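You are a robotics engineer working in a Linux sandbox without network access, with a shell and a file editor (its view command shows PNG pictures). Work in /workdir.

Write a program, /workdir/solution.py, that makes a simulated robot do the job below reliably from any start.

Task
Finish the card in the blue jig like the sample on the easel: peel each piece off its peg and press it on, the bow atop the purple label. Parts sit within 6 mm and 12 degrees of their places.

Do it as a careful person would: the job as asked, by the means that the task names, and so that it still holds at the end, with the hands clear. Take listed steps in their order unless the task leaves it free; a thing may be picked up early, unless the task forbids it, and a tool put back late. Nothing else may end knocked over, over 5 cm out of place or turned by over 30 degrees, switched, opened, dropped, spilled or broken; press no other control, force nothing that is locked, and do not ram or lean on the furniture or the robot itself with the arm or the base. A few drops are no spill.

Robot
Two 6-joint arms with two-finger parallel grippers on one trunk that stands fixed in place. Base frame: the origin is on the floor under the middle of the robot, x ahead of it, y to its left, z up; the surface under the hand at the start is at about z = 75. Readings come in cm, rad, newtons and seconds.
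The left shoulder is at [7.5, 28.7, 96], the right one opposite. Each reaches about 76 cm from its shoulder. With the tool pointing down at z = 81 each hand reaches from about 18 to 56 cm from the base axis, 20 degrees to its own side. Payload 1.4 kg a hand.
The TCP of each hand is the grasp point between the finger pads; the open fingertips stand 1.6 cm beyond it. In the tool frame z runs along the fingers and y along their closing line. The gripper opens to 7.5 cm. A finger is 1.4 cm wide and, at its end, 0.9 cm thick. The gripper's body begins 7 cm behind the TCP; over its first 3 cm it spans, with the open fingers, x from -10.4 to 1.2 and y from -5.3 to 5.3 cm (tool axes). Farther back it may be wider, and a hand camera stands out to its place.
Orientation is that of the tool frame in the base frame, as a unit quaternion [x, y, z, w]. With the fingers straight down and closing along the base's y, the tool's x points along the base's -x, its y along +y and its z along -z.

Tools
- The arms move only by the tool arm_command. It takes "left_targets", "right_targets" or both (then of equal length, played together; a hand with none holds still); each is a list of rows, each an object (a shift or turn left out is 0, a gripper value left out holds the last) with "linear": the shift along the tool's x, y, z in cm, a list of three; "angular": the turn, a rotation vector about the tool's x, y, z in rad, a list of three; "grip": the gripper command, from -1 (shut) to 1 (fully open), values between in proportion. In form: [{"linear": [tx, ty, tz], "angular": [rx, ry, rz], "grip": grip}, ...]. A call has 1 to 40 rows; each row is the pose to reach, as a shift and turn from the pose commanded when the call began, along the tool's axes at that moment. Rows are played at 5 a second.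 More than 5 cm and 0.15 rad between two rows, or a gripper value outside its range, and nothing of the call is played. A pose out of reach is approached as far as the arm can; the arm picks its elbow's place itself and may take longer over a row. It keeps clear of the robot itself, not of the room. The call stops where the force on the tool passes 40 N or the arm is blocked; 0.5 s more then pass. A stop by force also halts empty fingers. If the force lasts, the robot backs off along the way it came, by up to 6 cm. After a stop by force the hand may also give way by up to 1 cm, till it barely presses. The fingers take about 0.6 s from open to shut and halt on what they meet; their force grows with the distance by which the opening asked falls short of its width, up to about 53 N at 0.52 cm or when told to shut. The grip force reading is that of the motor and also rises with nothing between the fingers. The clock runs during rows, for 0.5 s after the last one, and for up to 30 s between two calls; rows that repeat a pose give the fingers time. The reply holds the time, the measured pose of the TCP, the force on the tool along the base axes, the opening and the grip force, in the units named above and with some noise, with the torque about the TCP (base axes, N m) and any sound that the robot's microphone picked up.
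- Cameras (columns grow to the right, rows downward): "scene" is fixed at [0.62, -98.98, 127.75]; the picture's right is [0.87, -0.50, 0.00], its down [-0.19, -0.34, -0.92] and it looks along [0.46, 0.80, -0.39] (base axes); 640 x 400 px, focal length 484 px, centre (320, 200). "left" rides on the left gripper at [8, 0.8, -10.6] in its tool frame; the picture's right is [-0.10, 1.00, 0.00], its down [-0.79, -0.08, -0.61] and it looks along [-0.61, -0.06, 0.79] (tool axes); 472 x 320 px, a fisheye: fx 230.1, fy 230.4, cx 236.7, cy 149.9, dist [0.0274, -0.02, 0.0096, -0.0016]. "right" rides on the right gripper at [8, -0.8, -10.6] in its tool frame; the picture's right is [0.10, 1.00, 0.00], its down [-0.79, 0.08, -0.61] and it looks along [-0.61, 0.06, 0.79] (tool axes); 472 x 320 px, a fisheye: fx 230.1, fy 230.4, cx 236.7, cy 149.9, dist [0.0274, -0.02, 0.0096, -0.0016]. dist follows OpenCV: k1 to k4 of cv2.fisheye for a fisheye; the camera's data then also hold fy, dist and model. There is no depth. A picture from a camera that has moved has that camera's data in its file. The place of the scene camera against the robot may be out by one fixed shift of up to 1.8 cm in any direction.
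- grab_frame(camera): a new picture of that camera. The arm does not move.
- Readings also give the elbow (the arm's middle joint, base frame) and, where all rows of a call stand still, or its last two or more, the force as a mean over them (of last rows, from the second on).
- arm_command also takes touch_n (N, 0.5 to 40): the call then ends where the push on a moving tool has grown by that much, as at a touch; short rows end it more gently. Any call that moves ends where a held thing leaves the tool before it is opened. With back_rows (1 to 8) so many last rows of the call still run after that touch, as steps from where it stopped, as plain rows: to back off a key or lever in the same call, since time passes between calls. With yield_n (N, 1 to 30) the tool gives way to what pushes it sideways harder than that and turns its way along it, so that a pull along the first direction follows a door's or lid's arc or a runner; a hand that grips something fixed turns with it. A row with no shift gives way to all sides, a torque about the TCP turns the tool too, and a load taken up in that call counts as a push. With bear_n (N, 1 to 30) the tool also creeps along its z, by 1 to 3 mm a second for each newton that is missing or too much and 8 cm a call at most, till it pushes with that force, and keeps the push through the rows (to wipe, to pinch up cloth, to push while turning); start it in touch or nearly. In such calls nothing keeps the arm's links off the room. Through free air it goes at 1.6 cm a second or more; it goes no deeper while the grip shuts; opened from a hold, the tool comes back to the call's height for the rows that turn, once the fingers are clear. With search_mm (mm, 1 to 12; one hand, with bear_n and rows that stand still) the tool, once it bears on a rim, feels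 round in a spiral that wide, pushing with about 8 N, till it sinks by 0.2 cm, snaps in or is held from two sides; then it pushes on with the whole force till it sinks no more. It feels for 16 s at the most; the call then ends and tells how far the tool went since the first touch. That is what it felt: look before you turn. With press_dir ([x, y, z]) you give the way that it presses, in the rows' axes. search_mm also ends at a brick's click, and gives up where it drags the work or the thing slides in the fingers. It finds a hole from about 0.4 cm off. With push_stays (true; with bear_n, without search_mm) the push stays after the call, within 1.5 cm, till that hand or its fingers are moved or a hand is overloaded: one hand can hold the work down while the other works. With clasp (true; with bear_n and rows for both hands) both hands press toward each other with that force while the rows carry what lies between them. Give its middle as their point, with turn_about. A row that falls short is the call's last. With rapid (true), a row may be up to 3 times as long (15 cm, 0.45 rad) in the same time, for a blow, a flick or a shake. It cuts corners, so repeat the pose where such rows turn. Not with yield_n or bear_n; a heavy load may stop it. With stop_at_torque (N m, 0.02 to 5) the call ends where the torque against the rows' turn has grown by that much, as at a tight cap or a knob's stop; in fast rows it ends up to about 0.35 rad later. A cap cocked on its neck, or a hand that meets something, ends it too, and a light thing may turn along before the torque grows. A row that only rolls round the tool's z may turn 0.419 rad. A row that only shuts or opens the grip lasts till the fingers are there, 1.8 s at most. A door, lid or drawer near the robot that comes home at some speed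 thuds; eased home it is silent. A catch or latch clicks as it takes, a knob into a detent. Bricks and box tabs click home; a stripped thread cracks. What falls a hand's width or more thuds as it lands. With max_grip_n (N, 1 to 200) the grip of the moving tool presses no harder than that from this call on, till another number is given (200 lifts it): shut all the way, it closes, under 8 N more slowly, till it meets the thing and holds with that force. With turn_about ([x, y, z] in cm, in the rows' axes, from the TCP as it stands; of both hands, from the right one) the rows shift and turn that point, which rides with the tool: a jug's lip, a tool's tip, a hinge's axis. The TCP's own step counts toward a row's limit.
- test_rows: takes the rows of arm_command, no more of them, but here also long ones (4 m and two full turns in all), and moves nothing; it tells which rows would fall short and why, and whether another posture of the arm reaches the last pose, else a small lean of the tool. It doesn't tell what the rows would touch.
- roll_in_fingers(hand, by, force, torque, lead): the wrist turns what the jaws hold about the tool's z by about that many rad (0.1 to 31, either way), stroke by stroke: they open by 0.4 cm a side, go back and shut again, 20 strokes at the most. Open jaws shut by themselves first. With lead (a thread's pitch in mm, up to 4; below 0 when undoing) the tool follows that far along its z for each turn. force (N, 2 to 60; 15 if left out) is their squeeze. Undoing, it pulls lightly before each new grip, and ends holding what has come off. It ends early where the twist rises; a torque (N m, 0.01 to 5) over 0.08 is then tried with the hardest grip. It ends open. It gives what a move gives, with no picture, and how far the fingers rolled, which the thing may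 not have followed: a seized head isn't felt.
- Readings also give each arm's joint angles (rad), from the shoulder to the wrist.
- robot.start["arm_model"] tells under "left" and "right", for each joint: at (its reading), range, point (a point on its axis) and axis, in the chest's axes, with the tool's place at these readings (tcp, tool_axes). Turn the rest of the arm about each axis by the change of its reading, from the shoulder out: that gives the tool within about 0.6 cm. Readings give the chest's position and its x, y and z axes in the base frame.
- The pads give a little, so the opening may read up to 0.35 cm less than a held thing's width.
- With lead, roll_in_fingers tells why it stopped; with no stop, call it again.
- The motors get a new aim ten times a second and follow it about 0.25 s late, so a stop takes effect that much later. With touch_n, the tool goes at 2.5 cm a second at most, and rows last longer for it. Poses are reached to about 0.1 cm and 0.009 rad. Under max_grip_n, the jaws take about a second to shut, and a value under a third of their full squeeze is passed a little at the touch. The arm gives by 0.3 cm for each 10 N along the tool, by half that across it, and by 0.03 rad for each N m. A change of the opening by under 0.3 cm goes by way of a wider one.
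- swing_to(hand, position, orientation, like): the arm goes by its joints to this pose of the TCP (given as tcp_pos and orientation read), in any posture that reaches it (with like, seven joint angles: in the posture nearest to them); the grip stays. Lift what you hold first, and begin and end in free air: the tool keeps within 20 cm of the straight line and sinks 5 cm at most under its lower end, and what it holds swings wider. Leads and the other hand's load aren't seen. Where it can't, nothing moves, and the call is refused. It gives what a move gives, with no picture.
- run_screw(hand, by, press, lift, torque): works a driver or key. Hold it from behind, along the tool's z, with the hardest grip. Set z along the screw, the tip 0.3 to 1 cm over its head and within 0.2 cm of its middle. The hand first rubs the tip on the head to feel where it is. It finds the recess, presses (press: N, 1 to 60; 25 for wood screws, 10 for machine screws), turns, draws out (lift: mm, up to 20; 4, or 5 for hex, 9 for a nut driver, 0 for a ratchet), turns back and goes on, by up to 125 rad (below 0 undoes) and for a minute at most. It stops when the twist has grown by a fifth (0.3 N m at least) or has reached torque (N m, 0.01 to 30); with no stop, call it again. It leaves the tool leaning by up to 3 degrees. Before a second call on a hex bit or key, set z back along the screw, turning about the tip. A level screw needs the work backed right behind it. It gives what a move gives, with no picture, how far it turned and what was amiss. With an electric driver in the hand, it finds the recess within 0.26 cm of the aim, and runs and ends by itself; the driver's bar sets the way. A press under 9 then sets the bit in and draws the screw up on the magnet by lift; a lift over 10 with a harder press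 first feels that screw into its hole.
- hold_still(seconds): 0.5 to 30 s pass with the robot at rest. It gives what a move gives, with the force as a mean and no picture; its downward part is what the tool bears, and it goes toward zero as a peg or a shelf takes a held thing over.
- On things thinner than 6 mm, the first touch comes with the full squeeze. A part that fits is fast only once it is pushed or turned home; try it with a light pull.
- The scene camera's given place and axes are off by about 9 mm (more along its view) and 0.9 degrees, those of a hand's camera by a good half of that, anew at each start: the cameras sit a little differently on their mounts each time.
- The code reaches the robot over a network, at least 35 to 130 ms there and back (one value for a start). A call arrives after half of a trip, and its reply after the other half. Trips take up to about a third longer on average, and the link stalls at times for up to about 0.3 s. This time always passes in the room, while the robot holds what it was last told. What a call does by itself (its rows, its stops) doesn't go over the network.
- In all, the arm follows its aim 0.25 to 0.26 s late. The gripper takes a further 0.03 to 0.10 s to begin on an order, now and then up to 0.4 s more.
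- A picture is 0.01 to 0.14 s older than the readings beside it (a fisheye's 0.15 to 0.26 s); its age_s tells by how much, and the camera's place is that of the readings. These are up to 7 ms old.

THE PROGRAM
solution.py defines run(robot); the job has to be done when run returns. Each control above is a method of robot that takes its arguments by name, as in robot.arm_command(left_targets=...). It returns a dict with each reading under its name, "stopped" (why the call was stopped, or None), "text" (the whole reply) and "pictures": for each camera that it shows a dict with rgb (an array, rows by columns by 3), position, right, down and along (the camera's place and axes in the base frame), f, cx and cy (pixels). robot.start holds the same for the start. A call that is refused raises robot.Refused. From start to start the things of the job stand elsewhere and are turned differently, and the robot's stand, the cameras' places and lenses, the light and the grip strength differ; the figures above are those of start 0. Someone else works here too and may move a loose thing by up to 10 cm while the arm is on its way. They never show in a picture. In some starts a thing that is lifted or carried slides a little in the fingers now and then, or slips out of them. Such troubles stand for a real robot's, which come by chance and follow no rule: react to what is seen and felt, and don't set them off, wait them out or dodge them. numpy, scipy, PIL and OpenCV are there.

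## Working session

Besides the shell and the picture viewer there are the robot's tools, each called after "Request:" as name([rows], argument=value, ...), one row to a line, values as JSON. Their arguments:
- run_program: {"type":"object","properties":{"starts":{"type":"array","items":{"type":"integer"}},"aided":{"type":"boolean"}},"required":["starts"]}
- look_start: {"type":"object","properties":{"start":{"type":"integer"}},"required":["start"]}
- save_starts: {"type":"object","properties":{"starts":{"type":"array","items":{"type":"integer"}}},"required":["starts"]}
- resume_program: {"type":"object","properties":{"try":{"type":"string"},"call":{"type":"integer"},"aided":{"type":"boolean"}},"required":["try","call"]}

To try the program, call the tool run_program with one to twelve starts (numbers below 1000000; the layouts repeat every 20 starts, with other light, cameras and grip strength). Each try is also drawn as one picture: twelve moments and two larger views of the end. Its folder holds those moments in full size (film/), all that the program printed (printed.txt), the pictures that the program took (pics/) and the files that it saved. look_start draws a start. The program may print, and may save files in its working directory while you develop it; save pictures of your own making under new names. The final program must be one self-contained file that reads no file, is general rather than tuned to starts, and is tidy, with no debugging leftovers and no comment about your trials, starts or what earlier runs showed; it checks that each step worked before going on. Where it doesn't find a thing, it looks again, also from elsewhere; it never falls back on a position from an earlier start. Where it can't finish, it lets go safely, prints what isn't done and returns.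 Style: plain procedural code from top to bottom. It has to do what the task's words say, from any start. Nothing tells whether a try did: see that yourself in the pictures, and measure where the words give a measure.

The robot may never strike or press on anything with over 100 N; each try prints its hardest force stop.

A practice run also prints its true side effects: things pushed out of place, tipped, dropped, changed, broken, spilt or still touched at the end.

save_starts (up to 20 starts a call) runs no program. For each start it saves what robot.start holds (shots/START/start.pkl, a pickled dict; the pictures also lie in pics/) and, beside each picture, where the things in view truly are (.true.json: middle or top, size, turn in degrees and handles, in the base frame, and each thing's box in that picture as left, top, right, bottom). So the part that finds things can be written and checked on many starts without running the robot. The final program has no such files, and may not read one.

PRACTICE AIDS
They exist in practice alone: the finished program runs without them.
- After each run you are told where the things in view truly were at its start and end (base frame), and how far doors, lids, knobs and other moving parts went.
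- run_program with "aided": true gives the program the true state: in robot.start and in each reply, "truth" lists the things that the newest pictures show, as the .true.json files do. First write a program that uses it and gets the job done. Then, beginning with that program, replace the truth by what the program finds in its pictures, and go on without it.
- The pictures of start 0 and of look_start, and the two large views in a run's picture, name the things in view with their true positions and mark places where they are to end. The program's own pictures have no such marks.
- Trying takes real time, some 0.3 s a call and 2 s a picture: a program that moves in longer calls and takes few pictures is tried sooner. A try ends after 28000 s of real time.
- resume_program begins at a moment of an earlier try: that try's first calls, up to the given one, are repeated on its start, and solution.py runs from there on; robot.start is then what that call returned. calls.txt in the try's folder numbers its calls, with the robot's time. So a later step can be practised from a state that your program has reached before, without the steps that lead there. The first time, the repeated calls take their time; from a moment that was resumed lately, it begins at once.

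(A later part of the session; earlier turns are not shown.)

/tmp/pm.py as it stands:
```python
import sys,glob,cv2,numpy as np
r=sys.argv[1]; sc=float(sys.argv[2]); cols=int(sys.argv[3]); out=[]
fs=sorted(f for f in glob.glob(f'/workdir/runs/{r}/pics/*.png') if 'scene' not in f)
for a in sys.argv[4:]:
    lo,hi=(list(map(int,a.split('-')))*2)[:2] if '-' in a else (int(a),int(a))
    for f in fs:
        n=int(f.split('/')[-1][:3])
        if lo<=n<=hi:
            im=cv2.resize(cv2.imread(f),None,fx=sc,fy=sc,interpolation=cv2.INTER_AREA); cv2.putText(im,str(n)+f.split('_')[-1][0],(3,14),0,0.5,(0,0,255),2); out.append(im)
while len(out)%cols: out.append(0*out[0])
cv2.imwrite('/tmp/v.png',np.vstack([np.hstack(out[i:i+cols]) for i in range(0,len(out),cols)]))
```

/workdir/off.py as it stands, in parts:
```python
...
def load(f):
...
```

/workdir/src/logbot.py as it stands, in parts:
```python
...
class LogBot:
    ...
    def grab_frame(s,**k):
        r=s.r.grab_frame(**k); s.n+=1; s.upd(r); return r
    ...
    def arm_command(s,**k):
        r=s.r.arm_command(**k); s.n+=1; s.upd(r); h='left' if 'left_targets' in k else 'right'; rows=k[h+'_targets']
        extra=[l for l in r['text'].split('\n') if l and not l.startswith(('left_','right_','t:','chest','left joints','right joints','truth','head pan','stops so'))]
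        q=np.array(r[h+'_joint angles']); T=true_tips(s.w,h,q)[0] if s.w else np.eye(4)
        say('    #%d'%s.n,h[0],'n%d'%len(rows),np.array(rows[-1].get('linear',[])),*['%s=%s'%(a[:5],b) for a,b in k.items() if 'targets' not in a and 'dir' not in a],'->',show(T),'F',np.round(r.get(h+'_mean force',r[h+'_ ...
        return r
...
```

View /tmp/v.png

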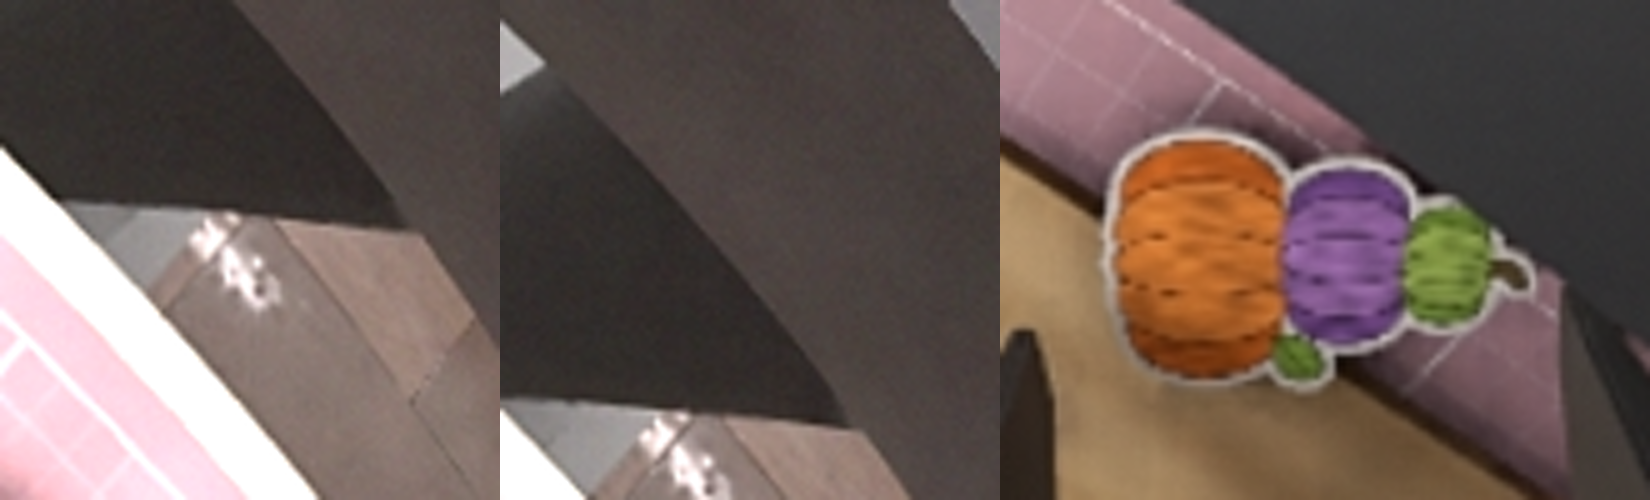

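```bash
cd /workdir; sed -i "s|n=int(f.split('/')\[-1\]\[:3\])|n=int(f.split('/')[-1].split('_')[0])|; s|^fs=sorted(\(.*\))\$|fs=sorted((\1),key=lambda f:int(f.split('/')[-1].split('_')[0]))|" /tmp/pm.py; python /tmp/pm.py 075_start417 0.48 7 106-327
```

```text
(no output)
```

View /tmp/v.png

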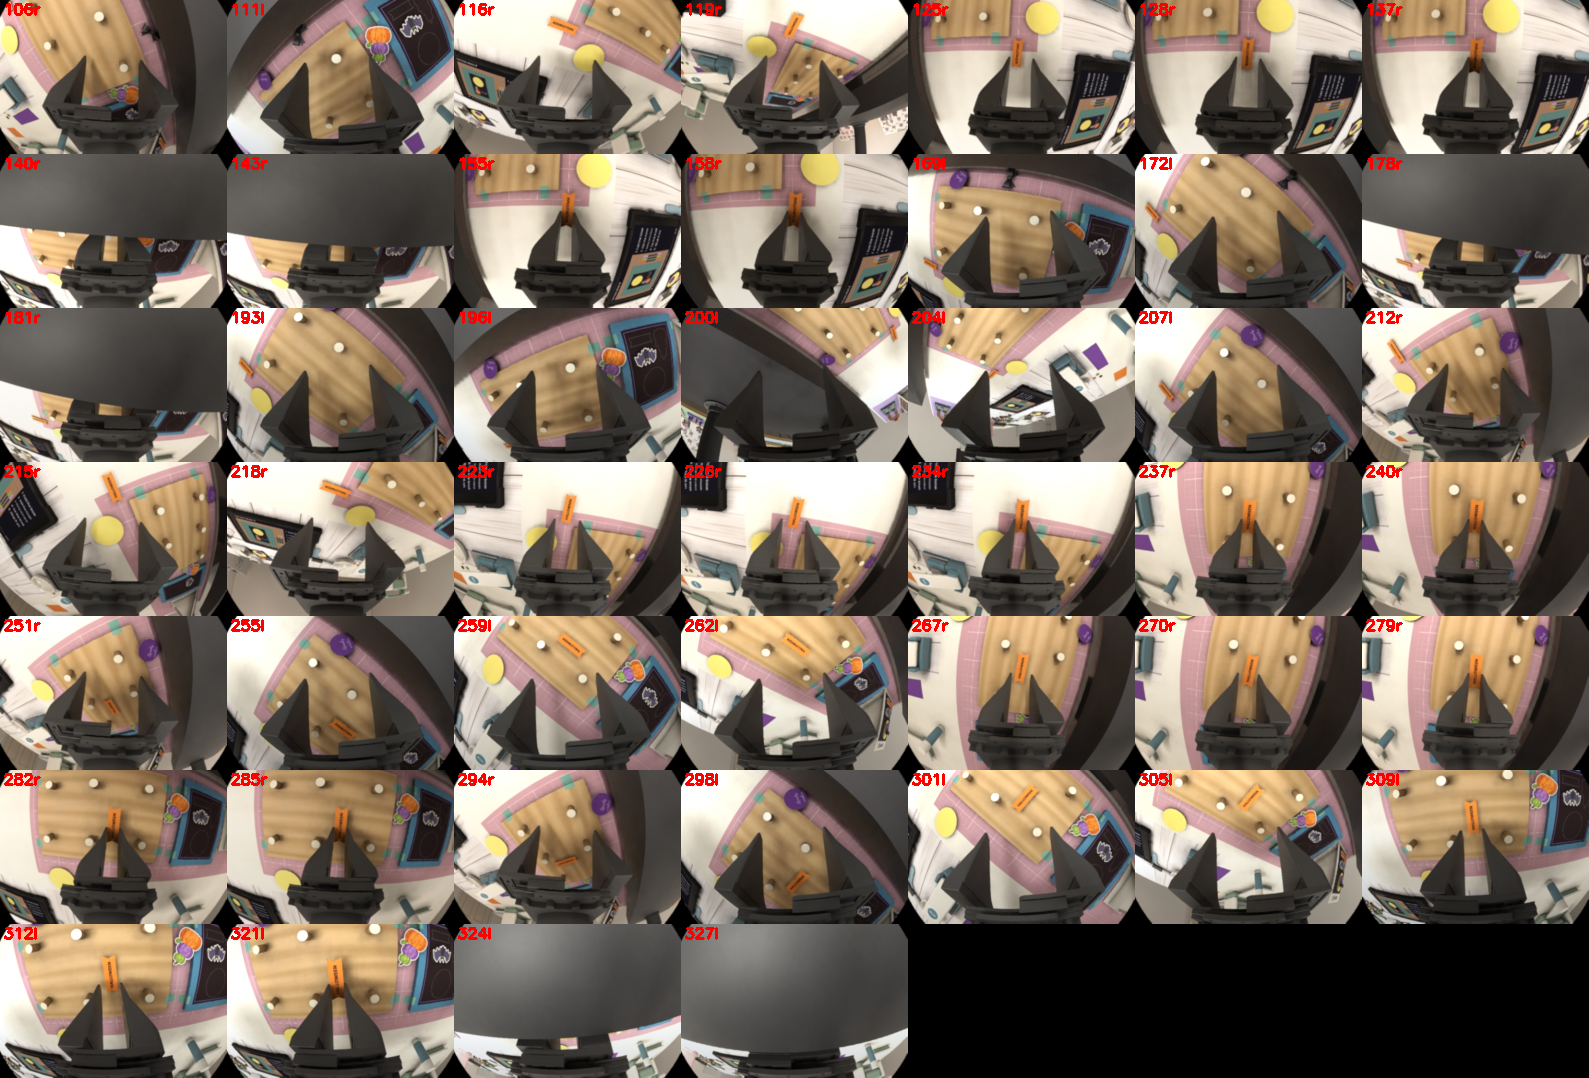

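```bash
cd /workdir; python /tmp/pm.py 075_start417 1.1 3 106 111 169 172 178 193; grep -n "grab_frame" runs/075_start417/calls.txt | sed -n 24,40p | tr '\n' ';'; echo; sed -n 150,178p runs/075_start417/calls.txt | tr '\n' ';'; for n in 172_left 178_right 181_right 193_left; do python -c "
import json;d=json.load(open('runs/075_start417/pics/$n.json'));print({k:d[k] for k in d if k in ('position','right','down','along')})"; done; cat src/20_arm.py
```

```text
102:102 293.3 s grab_frame;105:105 296.9 s grab_frame;113:113 309.0 s grab_frame;116:116 317.4 s grab_frame;119:119 320.4 s grab_frame;129:129 343.8 s grab_frame;132:132 347.5 s grab_frame;142:142 387.4 s grab_frame;145:145 394.2 s grab_frame;150:150 436.8 s grab_frame;153:153 439.8 s grab_frame;164:164 484.7 s grab_frame;167:167 490.8 s grab_frame;171:171 500.4 s grab_frame;174:174 507.0 s grab_frame;177:177 523.2 s grab_frame;181:181 535.9 s grab_frame;
150 436.8 s grab_frame;151 438.7 s arm_command;152 439.7 s hold_still;153 439.8 s grab_frame;154 441.8 s arm_command;155 442.8 s arm_command;156 444.6 s arm_command;157 445.7 s arm_command;158 448.0 s arm_command;159 450.1 s arm_command;160 451.8 s arm_command;161 478.0 s arm_command;162 483.6 s arm_command;163 484.6 s hold_still;164 484.7 s grab_frame;165 489.7 s arm_command;166 490.7 s hold_still;167 490.8 s grab_frame;168 496.2 s arm_command;169 499.3 s arm_command;170 500.4 s hold_still;171 500.4 s grab_frame;172 505.9 s arm_command;173 507.0 s hold_still;174 507.0 s grab_frame;175 522.1 s arm_command;176 523.1 s hold_still;177 523.2 s grab_frame;178 531.0 s arm_command;{'position': [21.21, -11.05, 93.53], 'right': [-0.6159, 0.7865, -0.0453], 'down': [0.7491, 0.6025, 0.2756], 'along': [0.244, 0.1358, -0.9602]}
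{'position': [11.49, -8.53, 92.21], 'right': [-0.0793, 0.9953, 0.0554], 'down': [0.8866, 0.045, 0.4604], 'along': [0.4558, 0.0855, -0.8859]}
{'position': [11.69, -8.39, 91.17], 'right': [-0.0724, 0.9952, 0.0655], 'down': [0.8893, 0.0347, 0.456], 'along': [0.4515, 0.0913, -0.8875]}
{'position': [21.21, -11.16, 93.59], 'right': [-0.612, 0.7894, -0.0483], 'down': [0.7499, 0.5986, 0.2815], 'along': [0.2512, 0.1361, -0.9584]}


# ---------------------------------------------------------------- the arms
# Poses are those of the fingertips in the card's frame unless a name says otherwise.

def read_tips(w, hand, q):
    """Where the motors put the fingertips (base frame), and the Jacobian there."""
    model = w["start"]["arm_model"][hand]
    T, hinges = pose(np.array(w["start"]["chest axes"]).T, w["start"]["chest position"]), []
    for i, (axis, point, at) in enumerate(zip(np.array(model["axis"]), np.array(model["point"]), model["at"])):
        R = turn(np.multiply.outer(q[..., i] - at, axis))
        T = T @ pose(R, point - R @ point)
        hinges.append((T[..., :3, :3] @ axis, T[..., :3, :3] @ point + T[..., :3, 3]))
    T = T @ pose(np.array(model["tool_axes"]).T, model["tcp"]) @ flat(0, 0, TIP)
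    return T, np.stack([np.concatenate([a, np.cross(a, T[..., :3, 3] - p)], -1) for a, p in hinges], -1)


def error_modes(T, J):
    """How likely offsets of the joints, of the tool and of the station shift the fingertips."""
    H = np.zeros(J.shape[:-1] + (16,))
    H[..., :7] = 0.035 * J
    H[..., :3, 7:10], H[..., 3:, 10:13] = 0.01 * T[..., :3, :3], 0.2 * T[..., :3, :3]
    H[..., 3:, 13:] = np.eye(3)
    return H


def true_tips(w, hand, q):
    """Where the fingertips really are, by what the hand's camera has shown so far."""
    fit = w["fit"][hand]
    T, J = read_tips(w, hand, q)
    nearby = np.exp(-((q - fit["q"]) ** 2).sum(-1) / 0.5)[..., None]
    return inv(w["station"]) @ nudge(T, error_modes(T, J) @ fit["offsets"] + nearby * fit["rest"]), J


def blank_fit():
    return {"A": np.eye(16), "b": np.zeros(16), "offsets": np.zeros(16), "q": 0.0, "rest": np.zeros(6), "views": 0}


def learn_tips(w, hand, q, seen):
    """Take in that the fingertips were seen at a pose while the motors read these joint angles."""
    fit = w["fit"][hand]
    T, J = read_tips(w, hand, q)
    H, error = error_modes(T, J), difference(w["station"] @ seen, T)
    weight = np.repeat([0.006, 0.15], 3) ** -2
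    fit["A"] += H.T @ (weight[:, None] * H)
    fit["b"] += H.T @ (weight * error)
    offsets = np.linalg.solve(fit["A"], fit["b"])
    fit.update(offsets=offsets, q=q, rest=error - H @ offsets, views=fit["views"] + 1)


def joints_for(w, hand, goal):
    """Joint angles for the poses, and how far they stay inside the joints' ranges (below 0: out of reach)."""
    model = w["start"]["arm_model"][hand]
    low, high = np.array(model["range"]).T
    q = np.zeros(goal.shape[:-2] + (7,)) + model["at"]
    weight = np.repeat([20.0, 1.0], 3)
    for _ in range(14):
        T, J = true_tips(w, hand, q)
        error = (weight * difference(w["station"] @ goal, w["station"] @ T))[..., None]
        Jt = np.swapaxes(J, -1, -2) * weight
        step = np.linalg.solve(Jt @ np.swapaxes(Jt, -1, -2) + np.eye(7), Jt @ error)[..., 0]
        q = q + np.clip(step, -0.6, 0.6)
        q[..., :6] = np.clip(q[..., :6], (low + JOINT_SPARE / 2)[:6], high[:6])
        q[..., 6] = (q[..., 6] + np.pi) % (2 * np.pi) - np.pi
    room = np.minimum(q - low, high - q) - JOINT_SPARE
    return q, np.where(np.abs(error).max((-1, -2)) < 0.1, room[..., high > low].min(-1), -1.0)


def joints(w, hand):
    return np.array(w["reading"][hand + "_joint angles"])


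def tips(w, hand):
    return true_tips(w, hand, joints(w, hand))[0]


def gap(w, hand):
    return w["reading"][hand + "_finger_gap"]


def bearing(w, hand):
    """The upward force on the tool."""
    return w["reading"][hand + "_contact_force"][2]


def command(w, hand, rows, **options):
    """Play the rows; gives the reason for a stop, or None."""
    try:
        w["reading"] = reply = w["robot"].arm_command(**{hand + "_targets": rows}, **options)
    except w["robot"].Refused as refusal:
        return f"refused: {refusal}"
    if "left the tool" in (reply["stopped"] or ""):
        w["load"].pop(hand, None)
    troubles = [trouble for trouble in ("out of reach", "leant on") if trouble in reply["text"]]
    return reply["stopped"] or ", ".join(troubles) or None


def rest(w, hand):
    """Wait until the arm stands still."""
    for _ in range(6):
        before = joints(w, hand)
        w["reading"] = w["robot"].hold_still(seconds=0.5)
        if np.abs(joints(w, hand) - before).max() < 0.005:
            return


def follow(w, hand, path, step, **options):
    """Go through the poses in rows of at most step cm."""
    q = np.concatenate([[joints(w, hand)], joints_for(w, hand, path)[0]])
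    short = difference(path, true_tips(w, hand, q[1:])[0])
    if short[:, 5].max() > 0.6 or np.abs(short * [10, 10, 10, 1, 1, 1]).max() > 3:
        return "out of reach"
    read, fine = read_tips(w, hand, q)[0] @ flat(0, 0, -TIP), []
    for last, T in zip(read, read[1:]):
        move = difference(T, last)
        count = int(max(np.linalg.norm(move[3:]) / step, np.linalg.norm(move[:3]) / 0.13)) + 1
        fine += [nudge(last, move * (i + 1) / count) for i in range(count)]
    origin = read[0]
    while fine:
        local = inv(origin) @ np.array(fine[:38])
        count = int(np.argmax(np.r_[np.abs(heading(local)) > 2.6, True]))
        rows = [{"linear": T[:3, 3].tolist(), "angular": rotation_vector(T[:3, :3]).tolist()} for T in local[:count]]
        origin, fine = fine[count - 1], fine[count:]
        stopped = command(w, hand, rows + rows[-1:], **options)
        if stopped:
            return stopped
    return None


def glide(w, hand, goal, step=1.5, **options):
    return follow(w, hand, goal[None], step, **options)


def is_at(w, hand, goal, distance, angle):
    miss = difference(goal, tips(w, hand))
    return np.linalg.norm(miss[3:] * [1, 1, 0.6]) < distance and np.linalg.norm(miss[:3]) < angle


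def settle(w, hand, goal):
    """Close in on a pose nearby, against the joints' friction. True when there."""
    for _ in range(4):
        if is_at(w, hand, goal, 0.12, 0.025) or glide(w, hand, goal, 0.8):
            break
    return is_at(w, hand, goal, 0.35, 0.06)


def travel(w, hand, goal):
    """Go to a pose by a way that the wrist can turn and that passes over everything. True when there."""
    loaded = holds(w, hand)
    for attempt in range(3):
        here, q = tips(w, hand), joints(w, hand)
        there = joints_for(w, hand, goal)[0]
        move = goal[:3, 3] - here[:3, 3]
        share = np.linspace(0, 1, int(max(np.linalg.norm(move) / 2.5, np.abs(there - q).max() / 0.1)) + 2)[:, None]
        path = true_tips(w, hand, q + share * (there - q))[0]
        straight = pose(path[:, :3, :3], here[:3, 3] + share * move)
        if attempt < 2 and joints_for(w, hand, straight)[1].min() > -0.15:
            path = straight
        path[-1] = goal
        if len(path) > 2:
            path[:, 2, 3] += maximum_filter1d(np.maximum(0, 1.2 - headroom(w, path, hand)), 3)
            path = off_slab(w, hand, path, 0.7 + attempt)
            path[:, 2, 3] += maximum_filter1d(np.maximum(0, 1.2 - headroom(w, path, hand)), 3)
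        stopped = follow(w, hand, np.concatenate([path, goal[None]]), 3.0 if loaded else 4.0)
        if not stopped and is_at(w, hand, goal, 1.0, 0.08):
            return True
        if loaded and not holds(w, hand):
            break
    return False


def holds(w, hand):
    return hand in w["load"] and gap(w, hand) > 0.6


def set_gap(w, hand, width, force=200):
    return command(w, hand, [{"grip": float(np.clip(2 * width / FULL_GAP - 1, -1, 1))}] * 2, max_grip_n=force)
```

View /tmp/v.png

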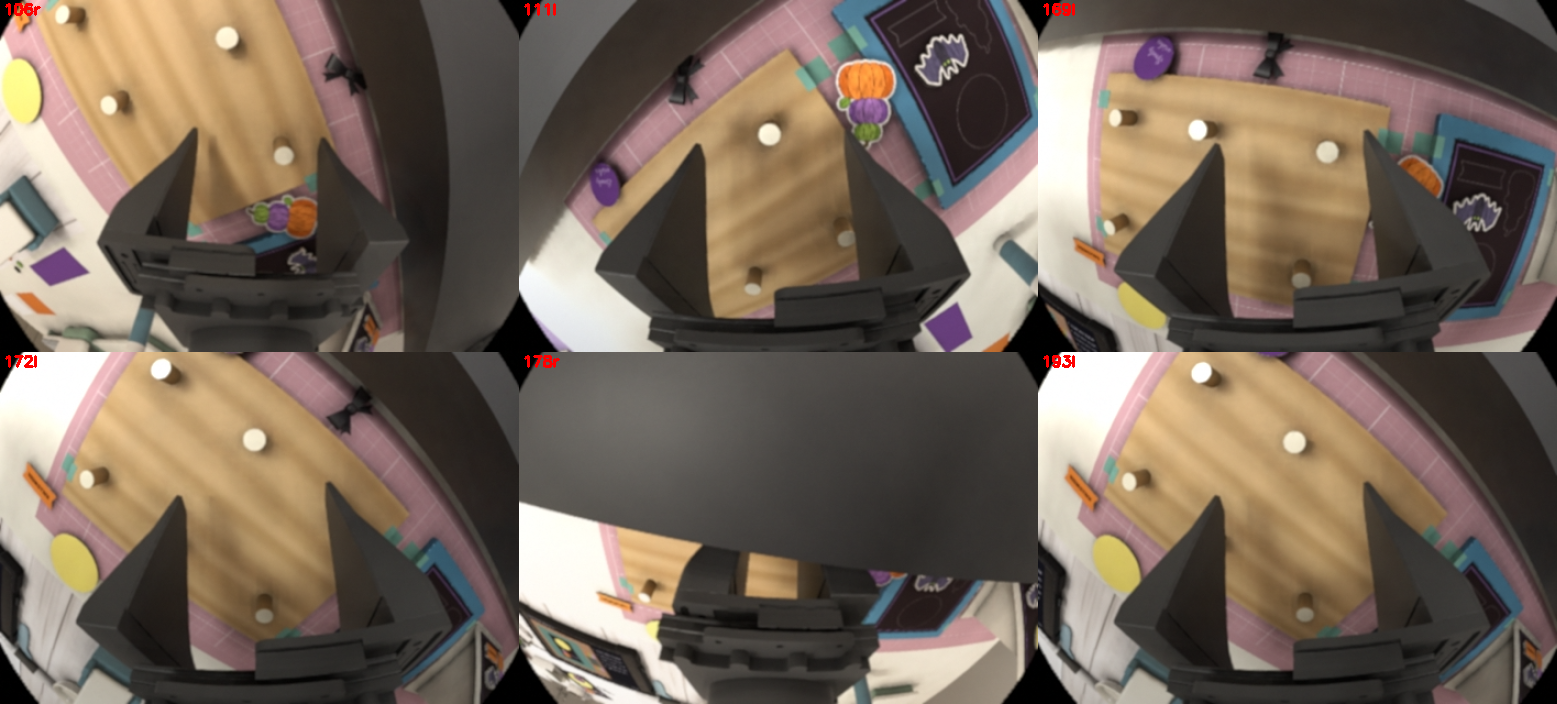

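```bash
cd /workdir; cp solution.py final_075.py; cp -r src src_bak_075; grep -h "^GRIP_N" runs/*/solution.py | uniq -c; cat > solution.py <<'EOF'
import numpy as np
def show(tag, r):
    print(tag, 't', r.get('t'), 'stopped', r.get('stopped'), {k: r[k] for k in r if k.endswith(('finger_gap', 'gripper_force', 'tcp_pos', 'contact_force'))})
    for t in r.get('truth') or []:
        if any(k in t['name'] for k in ('pumpkin', 'bow')):
            print('   ', {k: t[k] for k in t if k in ('name', 'centre', 'yaw', 'tilt')})
def run(robot):
    show('start', robot.start)
    hand = 'left' if robot.start['left_tcp_pos'][2] < robot.start['right_tcp_pos'][2] else 'right'
    show('pic', robot.grab_frame(camera=hand))
    show('scene', robot.grab_frame(camera='scene'))
    show('grip', robot.arm_command(**{hand + '_targets': [{'grip': -1}] * 2}, max_grip_n=7.5))
    show('pic', robot.grab_frame(camera=hand))
    show('scene', robot.grab_frame(camera='scene'))
EOF
```

```text
     13 GRIP_N, PRESS_N = 18, 15
      2 GRIP_N, PRESS_N = 18, 13
     69 GRIP_N, PRESS_N = 7.5, 13
      4 GRIP_N, PRESS_N, RAKE_DIP = 7.5, 13, 0.18
    109 GRIP_N, PRESS_N = 7.5, 13
```

Request:
resume_program(try="075_start414", call=157, aided=true)

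```text
start 414: the program ran to its end; ended at 359 s after 5 calls; force stops 0; side effects: moon card pumpkins is still touched; picture: runs/076_start414/film.png
truly, at the start (base frame, cm): moon sticker middle [43.6, 0.6, 75.2], turned -123.0 degrees; round label sticker middle [27.8, 0.0, 75.8], turned -150.0 degrees; pumpkin sticker middle [22.2, -15.5, 75.6], turned 36.0 degrees; bat sticker middle [42.0, -16.6, 75.2], turned -78.0 degrees; banner sticker middle [26.5, -7.4, 75.8], turned -170.0 degrees; ribbon bow middle [34.4, -4.8, 76.0], turned -17.0 degrees; bare black card middle [31.5, 11.0, 75.7], turned -90.0 degrees; glue stick cap middle [50.0, 9.5, 82.8], turned 90.0 degrees; sample easel middle [40.2, 26.3, 82.5], turned -111.0 degrees; glue stick middle [50.0, 9.5, 79.0], turned 90.0 degrees; punch lever middle [57.8, -8.5, 80.4], turned to -0.0 degrees (shut 0.0, open 17.0); circle punch middle [58.0, -8.5, 77.3], turned 90.0 degrees; purple card strip middle [62.0, 0.5, 75.0], turned 93.0 degrees
truly, at the end (base frame, cm): moon sticker middle [43.6, 0.6, 75.2], turned -123.0 degrees; round label sticker middle [27.8, 0.0, 75.8], turned -150.0 degrees; pumpkin sticker middle [21.9, -15.5, 75.9], turned 33.0 degrees; bat sticker middle [29.5, 9.0, 76.0], turned -92.0 degrees; banner sticker middle [26.5, 8.9, 76.0], turned -89.0 degrees; ribbon bow middle [34.4, -4.8, 76.0], turned -17.0 degrees; bare black card middle [31.5, 11.0, 75.7], turned -90.0 degrees; circle punch middle [58.0, -8.5, 77.3], turned 90.0 degrees; punch lever middle [57.8, -8.5, 80.4], turned to -0.0 degrees (shut 0.0, open 17.0); glue stick middle [50.0, 9.5, 79.0], turned 90.0 degrees; glue stick cap middle [50.0, 9.5, 82.8], turned 90.0 degrees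; tablet middle [61.5, -37.4, 75.8], turned 90.0 degrees; purple card strip middle [62.0, 0.5, 75.0], turned 93.0 degrees; bare acrylic block middle [64.9, -57.1, 75.9], turned 130.0 degrees
truly, parts that move: punch lever turns from 0 (shut) to 17 (open) degrees: -0 at the start, -0 to -0 on the way, -0 at the end; steel roller turns from -10 (shut) to 1100 (open) degrees: 0 at the start, 0 to 0 on the way, 0 at the end; press crank turns from 0 (shut) to 1440 (open) degrees: 0 at the start, 0 to 0 on the way, 0 at the end
start t 352.1 stopped None {'left_tcp_pos': [22.3, -15.32, 78.04], 'left_contact_force': [0.5, 0.5, 5.7], 'left_finger_gap': 6.46, 'left_gripper_force': 0.1, 'right_tcp_pos': [31.82, -37.5, 99.13], 'right_contact_force': [-0.2, 0.4, -0.6], 'right_finger_gap': 7.49, 'right_gripper_force': 0.2}
    {'name': 'pumpkin sticker', 'centre': [22.1, -15.5, 75.8], 'yaw': 35.0, 'tilt': 13}
    {'name': 'ribbon bow', 'centre': [34.4, -4.8, 76.0], 'yaw': -17.0, 'tilt': 0}
pic t None stopped None {}
    {'name': 'pumpkin sticker', 'centre': [22.1, -15.5, 75.8], 'yaw': 35.0, 'tilt': 13}
    {'name': 'ribbon bow', 'centre': [34.4, -4.8, 76.0], 'yaw': -17.0, 'tilt': 0}
scene t None stopped None {}
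    {'name': 'pumpkin sticker', 'centre': [22.1, -15.5, 75.8], 'yaw': 35.0, 'tilt': 13}
    {'name': 'ribbon bow', 'centre': [34.4, -4.8, 76.0], 'yaw': -17.0, 'tilt': 0}
grip t 358.2 stopped None {'left_tcp_pos': [22.28, -15.61, 78.04], 'left_contact_force': [0.4, 1.0, 7.3], 'left_finger_gap': 4.48, 'left_gripper_force': 4.9, 'right_tcp_pos': [31.82, -37.5, 99.13], 'right_contact_force': [-0.7, -0.4, -0.1], 'right_finger_gap': 7.49, 'right_gripper_force': 0.1}
    {'name': 'pumpkin sticker', 'centre': [21.9, -15.5, 75.9], 'yaw': 33.0, 'tilt': 15}
    {'name': 'ribbon bow', 'centre': [34.4, -4.8, 76.0], 'yaw': -17.0, 'tilt': 0}
pic t None stopped None {}
    {'name': 'pumpkin sticker', 'centre': [21.9, -15.5, 75.9], 'yaw': 33.0, 'tilt': 15}
    {'name': 'ribbon bow', 'centre': [34.4, -4.8, 76.0], 'yaw': -17.0, 'tilt': 0}
scene t None stopped None {}
    {'name': 'pumpkin sticker', 'centre': [21.9, -15.5, 75.9], 'yaw': 33.0, 'tilt': 15}
    {'name': 'ribbon bow', 'centre': [34.4, -4.8, 76.0], 'yaw': -17.0, 'tilt': 0}
```

```bash
cd /workdir; ls runs/076_start414/pics | grep png | tail -8; python /tmp/pm.py 076_start414 1.6 2 0-999
```

```text
189_left.png
190_scene.png
192_left.png
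193_scene.png
```

View /tmp/v.png

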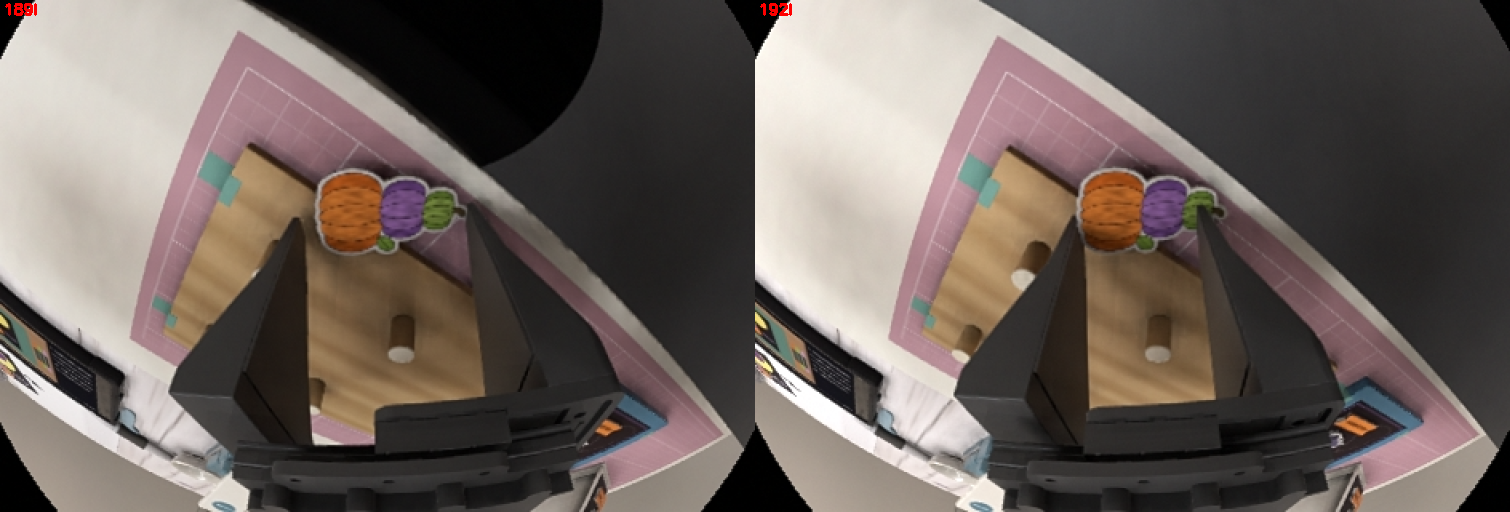

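```bash
cd /workdir; cat > /tmp/exp.py <<'EOF'
import numpy as np
def show(tag, r, hand):
    print(tag, 't', r.get('t'), r.get('stopped'), {k[len(hand)+1:]: r[k] for k in r if k.startswith(hand) and k.endswith(('finger_gap', 'gripper_force', 'tcp_pos', 'contact_force'))})
    for t in r.get('truth') or []:
        if NAME in t['name'] and tag in ('start','pic'):
            print('   ', {k: t[k] for k in t if k in ('name', 'centre', 'yaw', 'tilt')})
def run(robot):
    hand = 'left' if robot.start['left_tcp_pos'][2] < robot.start['right_tcp_pos'][2] else 'right'
    show('start', robot.start, hand)
    for f in FORCES:
        show(f'grip {f}', robot.arm_command(**{hand + '_targets': [{'grip': -1}] * 2}, max_grip_n=f), hand)
        show('pic', robot.grab_frame(camera=hand), hand)
EOF
(echo "NAME='pumpkin'; FORCES=[2,2,3,3,5,7.5,7.5,7.5]"; cat /tmp/exp.py) > solution.py
```

```text
(no output)
```

Request:
resume_program(try="075_start414", call=157, aided=true)

```text
start 414: the program ran to its end; ended at 366 s after 16 calls; force stops 0; side effects: moon card pumpkins is still touched; picture: runs/077_start414/film.png
truly, at the start (base frame, cm): moon sticker middle [43.6, 0.6, 75.2], turned -123.0 degrees; round label sticker middle [27.8, 0.0, 75.8], turned -150.0 degrees; pumpkin sticker middle [22.2, -15.5, 75.6], turned 36.0 degrees; bat sticker middle [42.0, -16.6, 75.2], turned -78.0 degrees; banner sticker middle [26.5, -7.4, 75.8], turned -170.0 degrees; ribbon bow middle [34.4, -4.8, 76.0], turned -17.0 degrees; bare black card middle [31.5, 11.0, 75.7], turned -90.0 degrees; glue stick cap middle [50.0, 9.5, 82.8], turned 90.0 degrees; sample easel middle [40.2, 26.3, 82.5], turned -111.0 degrees; glue stick middle [50.0, 9.5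, 79.0], turned 90.0 degrees; punch lever middle [57.8, -8.5, 80.4], turned to -0.0 degrees (shut 0.0, open 17.0); circle punch middle [58.0, -8.5, 77.3], turned 90.0 degrees; purple card strip middle [62.0, 0.5, 75.0], turned 93.0 degrees
truly, at the end (base frame, cm): moon sticker middle [43.6, 0.6, 75.2], turned -123.0 degrees; round label sticker middle [27.8, 0.0, 75.8], turned -150.0 degrees; pumpkin sticker middle [22.1, -15.7, 75.8], turned 34.0 degrees; bat sticker middle [29.5, 9.0, 76.0], turned -92.0 degrees; banner sticker middle [26.5, 8.9, 76.0], turned -89.0 degrees; ribbon bow middle [34.4, -4.8, 76.0], turned -17.0 degrees; bare black card middle [31.5, 11.0, 75.7], turned -90.0 degrees; circle punch middle [58.0, -8.5, 77.3], turned 90.0 degrees; punch lever middle [57.8, -8.5, 80.4], turned to -0.0 degrees (shut 0.0, open 17.0); glue stick middle [50.0, 9.5, 79.0], turned 90.0 degrees; glue stick cap middle [50.0, 9.5, 82.8], turned 90.0 degrees; tablet middle [61.5, -37.4, 75.8], turned 90.0 degrees; purple card strip middle [62.0, 0.5, 75.0], turned 93.0 degrees; bare acrylic block middle [64.9, -57.1, 75.9], turned 130.0 degrees
truly, parts that move: punch lever turns from 0 (shut) to 17 (open) degrees: -0 at the start, -0 to -0 on the way, -0 at the end
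start t 352.1 None {'tcp_pos': [22.3, -15.32, 78.04], 'contact_force': [0.5, 0.5, 5.7], 'finger_gap': 6.46, 'gripper_force': 0.1}
    {'name': 'pumpkin sticker', 'centre': [22.1, -15.5, 75.8], 'yaw': 35.0, 'tilt': 13}
grip 2 t 357.9 None {'tcp_pos': [22.19, -15.47, 78.07], 'contact_force': [-1.1, 3.3, 3.4], 'finger_gap': 5.58, 'gripper_force': 1.5}
pic t None None {}
    {'name': 'pumpkin sticker', 'centre': [22.2, -15.7, 75.8], 'yaw': 35.0, 'tilt': 12}
grip 2 t 359.1 None {'tcp_pos': [22.2, -15.47, 78.07], 'contact_force': [-1.8, 3.7, 4.4], 'finger_gap': 5.58, 'gripper_force': 1.8}
pic t None None {}
    {'name': 'pumpkin sticker', 'centre': [22.2, -15.7, 75.8], 'yaw': 35.0, 'tilt': 12}
grip 3 t 360.2 None {'tcp_pos': [22.42, -15.4, 78.07], 'contact_force': [1.7, -2.7, 5.9], 'finger_gap': 5.28, 'gripper_force': 5.3}
pic t None None {}
    {'name': 'pumpkin sticker', 'centre': [22.1, -15.6, 75.8], 'yaw': 34.0, 'tilt': 13}
grip 3 t 361.4 None {'tcp_pos': [22.42, -15.4, 78.07], 'contact_force': [1.5, -2.5, 6.0], 'finger_gap': 5.28, 'gripper_force': 5.4}
pic t None None {}
    {'name': 'pumpkin sticker', 'centre': [22.1, -15.7, 75.8], 'yaw': 34.0, 'tilt': 13}
grip 5 t 362.5 None {'tcp_pos': [22.42, -15.41, 78.07], 'contact_force': [0.6, -3.1, 6.5], 'finger_gap': 5.28, 'gripper_force': 5.6}
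pic t None None {}
    {'name': 'pumpkin sticker', 'centre': [22.1, -15.7, 75.8], 'yaw': 34.0, 'tilt': 13}
grip 7.5 t 363.7 None {'tcp_pos': [22.42, -15.41, 78.07], 'contact_force': [1.2, -2.1, 6.1], 'finger_gap': 5.28, 'gripper_force': 4.9}
pic t None None {}
    {'name': 'pumpkin sticker', 'centre': [22.1, -15.7, 75.8], 'yaw': 34.0, 'tilt': 13}
grip 7.5 t 364.9 None {'tcp_pos': [22.42, -15.42, 78.08], 'contact_force': [1.7, -1.3, 5.6], 'finger_gap': 5.28, 'gripper_force': 4.9}
pic t None None {}
    {'name': 'pumpkin sticker', 'centre': [22.1, -15.7, 75.8], 'yaw': 34.0, 'tilt': 13}
grip 7.5 t 366.0 None {'tcp_pos': [22.42, -15.43, 78.08], 'contact_force': [1.0, -1.2, 5.8], 'finger_gap': 5.28, 'gripper_force': 5.1}
pic t None None {}
    {'name': 'pumpkin sticker', 'centre': [22.1, -15.7, 75.8], 'yaw': 34.0, 'tilt': 13}
```

```bash
cd /workdir; (echo "NAME='bow'; FORCES=[7.5,7.5]"; cat /tmp/exp.py | sed "s|    show('start', robot.start, hand)|    show('start', robot.start, hand); show('pic', robot.grab_frame(camera='scene'), hand)|") > solution.py; cat solution.py | tail -8
```

```text
        if NAME in t['name'] and tag in ('start','pic'):
            print('   ', {k: t[k] for k in t if k in ('name', 'centre', 'yaw', 'tilt')})
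def run(robot):
    hand = 'left' if robot.start['left_tcp_pos'][2] < robot.start['right_tcp_pos'][2] else 'right'
    show('start', robot.start, hand); show('pic', robot.grab_frame(camera='scene'), hand)
    for f in FORCES:
        show(f'grip {f}', robot.arm_command(**{hand + '_targets': [{'grip': -1}] * 2}, max_grip_n=f), hand)
        show('pic', robot.grab_frame(camera=hand), hand)
```

Request:
resume_program(try="075_start417", call=157, aided=true)

```text
start 417: the program ran to its end; ended at 452 s after 5 calls; force stops 0; side effects: moon card bow is still touched; picture: runs/078_start417/film.png
truly, at the start (base frame, cm): moon sticker middle [38.8, -12.0, 75.2], turned 23.0 degrees; round label sticker middle [17.4, -16.8, 75.6], turned -122.0 degrees; pumpkin sticker middle [24.3, 2.5, 75.6], turned -121.0 degrees; bat sticker middle [38.0, -3.4, 75.2], turned 40.0 degrees; banner sticker middle [36.0, -24.4, 75.2], turned -93.0 degrees; ribbon bow middle [16.1, -5.8, 75.4], turned 131.0 degrees; bare black card middle [26.5, 11.0, 75.7], turned -90.0 degrees; glue stick cap middle [45.0, 9.5, 82.8], turned 90.0 degrees; glue stick middle [45.0, 9.5, 79.0], turned 90.0 degrees; sample easel middle [24.9, 25.8, 82.5], turned -86.0 degrees; punch lever middle [52.8, -8.5, 80.4], turned to -0.0 degrees (shut 0.0, open 17.0); tablet middle [56.5, -37.4, 75.8], turned 90.0 degrees; circle punch middle [53.0, -8.5, 77.3], turned 90.0 degrees; purple card strip middle [57.0, 0.5, 75.0], turned 93.0 degrees; burnisher middle [63.0, -22.1, 75.2], turned 90.0 degrees; pick-up tool middle [68.5, -20.6, 75.9], turned -13.0 degrees
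truly, at the end (base frame, cm): moon sticker middle [40.1, -17.8, 75.2], turned 21.0 degrees; round label sticker middle [17.4, -16.8, 75.6], turned -122.0 degrees; pumpkin sticker middle [24.3, 2.5, 75.6], turned -121.0 degrees; bat sticker middle [24.3, 9.0, 76.0], turned -89.0 degrees; banner sticker middle [36.0, -24.4, 75.2], turned -94.0 degrees; ribbon bow middle [16.4, -8.0, 75.4], turned -166.0 degrees; bare black card middle [26.5, 11.0, 75.7], turned -90.0 degrees; sample easel middle [24.9, 25.8, 82.5], turned -86.0 degrees; glue stick middle [45.0, 9.5, 79.0], turned 90.0 degrees; glue stick cap middle [45.0, 9.5, 82.8], turned 90.0 degrees; circle punch middle [53.0, -8.5, 77.3], turned 90.0 degrees; punch lever middle [52.8, -8.5, 80.4], turned to -0.0 degrees (shut 0.0, open 17.0); tablet power key middle [53.0, -23.7, 75.8], slid to -0.0 (shut 0.0, open 0.2); purple card strip middle [57.0, 0.5, 75.0], turned 93.0 degrees; press crank middle [71.0, 30.9, 88.2], turned to 0.0 degrees (shut 0.0, open 1440.0)
truly, parts that move: punch lever turns from 0 (shut) to 17 (open) degrees: -0 at the start, -0 to -0 on the way, -0 at the end; steel roller turns from -10 (shut) to 1100 (open) degrees: 0 at the start, 0 to 0 on the way, 0 at the end; press crank turns from 0 (shut) to 1440 (open) degrees: 0 at the start, 0 to 0 on the way, 0 at the end; tablet power key slides from 0 (shut) to 2 (open) mm: -0 at the start, -0 to -0 on the way, -0 at the end
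start t 448.2 None {'tcp_pos': [17.22, -6.97, 77.79], 'contact_force': [-0.8, -0.9, 3.3], 'finger_gap': 2.71, 'gripper_force': 0.0}
    {'name': 'ribbon bow', 'centre': [16.5, -7.4, 75.4], 'yaw': 171.0, 'tilt': 3}
pic t None None {}
    {'name': 'ribbon bow', 'centre': [16.5, -7.4, 75.4], 'yaw': 171.0, 'tilt': 3}
grip 7.5 t 451.2 None {'tcp_pos': [17.26, -6.91, 77.77], 'contact_force': [-1.5, -1.4, 1.4], 'finger_gap': 1.06, 'gripper_force': 6.2}
pic t None None {}
    {'name': 'ribbon bow', 'centre': [16.4, -8.0, 75.4], 'yaw': -166.0, 'tilt': 2}
grip 7.5 t 452.3 None {'tcp_pos': [17.26, -6.91, 77.77], 'contact_force': [-1.7, -1.1, 1.3], 'finger_gap': 1.06, 'gripper_force': 6.9}
pic t None None {}
    {'name': 'ribbon bow', 'centre': [16.4, -8.0, 75.4], 'yaw': -166.0, 'tilt': 2}
```

```bash
cd /workdir; sed -i "1s|.*|NAME='bow'; FORCES=[2,7.5]|" solution.py
```

```text
(no output)
```

Request:
resume_program(try="075_start417", call=157, aided=true)

```text
start 417: the program ran to its end; ended at 452 s after 5 calls; force stops 0; side effects: moon card bow is still touched; picture: runs/079_start417/film.png
truly, at the start (base frame, cm): moon sticker middle [38.8, -12.0, 75.2], turned 23.0 degrees; round label sticker middle [17.4, -16.8, 75.6], turned -122.0 degrees; pumpkin sticker middle [24.3, 2.5, 75.6], turned -121.0 degrees; bat sticker middle [38.0, -3.4, 75.2], turned 40.0 degrees; banner sticker middle [36.0, -24.4, 75.2], turned -93.0 degrees; ribbon bow middle [16.1, -5.8, 75.4], turned 131.0 degrees; bare black card middle [26.5, 11.0, 75.7], turned -90.0 degrees; glue stick cap middle [45.0, 9.5, 82.8], turned 90.0 degrees; glue stick middle [45.0, 9.5, 79.0], turned 90.0 degrees; sample easel middle [24.9, 25.8, 82.5], turned -86.0 degrees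; punch lever middle [52.8, -8.5, 80.4], turned to -0.0 degrees (shut 0.0, open 17.0); tablet middle [56.5, -37.4, 75.8], turned 90.0 degrees; circle punch middle [53.0, -8.5, 77.3], turned 90.0 degrees; purple card strip middle [57.0, 0.5, 75.0], turned 93.0 degrees; burnisher middle [63.0, -22.1, 75.2], turned 90.0 degrees; pick-up tool middle [68.5, -20.6, 75.9], turned -13.0 degrees
truly, at the end (base frame, cm): moon sticker middle [40.1, -17.8, 75.2], turned 21.0 degrees; round label sticker middle [17.4, -16.8, 75.6], turned -122.0 degrees; pumpkin sticker middle [24.3, 2.5, 75.6], turned -121.0 degrees; bat sticker middle [24.3, 9.0, 76.0], turned -89.0 degrees; banner sticker middle [36.0, -24.4, 75.2], turned -94.0 degrees; ribbon bow middle [15.8, -8.2, 75.4], turned -162.0 degrees; bare black card middle [26.5, 11.0, 75.7], turned -90.0 degrees; sample easel middle [24.9, 25.8, 82.5], turned -86.0 degrees; glue stick middle [45.0, 9.5, 79.0], turned 90.0 degrees; glue stick cap middle [45.0, 9.5, 82.8], turned 90.0 degrees; circle punch middle [53.0, -8.5, 77.3], turned 90.0 degrees; punch lever middle [52.8, -8.5, 80.4], turned to -0.0 degrees (shut 0.0, open 17.0); tablet power key middle [53.0, -23.7, 75.8], slid to -0.0 (shut 0.0, open 0.2); purple card strip middle [57.0, 0.5, 75.0], turned 93.0 degrees; press crank middle [71.0, 30.9, 88.2], turned to 0.0 degrees (shut 0.0, open 1440.0)
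truly, parts that move: punch lever turns from 0 (shut) to 17 (open) degrees: -0 at the start, -0 to -0 on the way, -0 at the end; press crank turns from 0 (shut) to 1440 (open) degrees: 0 at the start, 0 to 0 on the way, 0 at the end; tablet power key slides from 0 (shut) to 2 (open) mm: -0 at the start, -0 to -0 on the way, -0 at the end
start t 448.2 None {'tcp_pos': [17.22, -6.97, 77.79], 'contact_force': [-0.8, -0.9, 3.3], 'finger_gap': 2.71, 'gripper_force': 0.0}
    {'name': 'ribbon bow', 'centre': [16.5, -7.4, 75.4], 'yaw': 171.0, 'tilt': 3}
pic t None None {}
    {'name': 'ribbon bow', 'centre': [16.5, -7.4, 75.4], 'yaw': 171.0, 'tilt': 3}
grip 2 t 451.0 None {'tcp_pos': [17.23, -6.91, 77.8], 'contact_force': [-0.6, -0.8, 0.2], 'finger_gap': 0.98, 'gripper_force': 26.7}
pic t None None {}
    {'name': 'ribbon bow', 'centre': [15.8, -8.2, 75.4], 'yaw': -162.0, 'tilt': 1}
grip 7.5 t 452.0 None {'tcp_pos': [17.23, -6.91, 77.8], 'contact_force': [0.0, -0.7, -0.4], 'finger_gap': 0.98, 'gripper_force': 27.0}
pic t None None {}
    {'name': 'ribbon bow', 'centre': [15.8, -8.2, 75.4], 'yaw': -162.0, 'tilt': 1}
```

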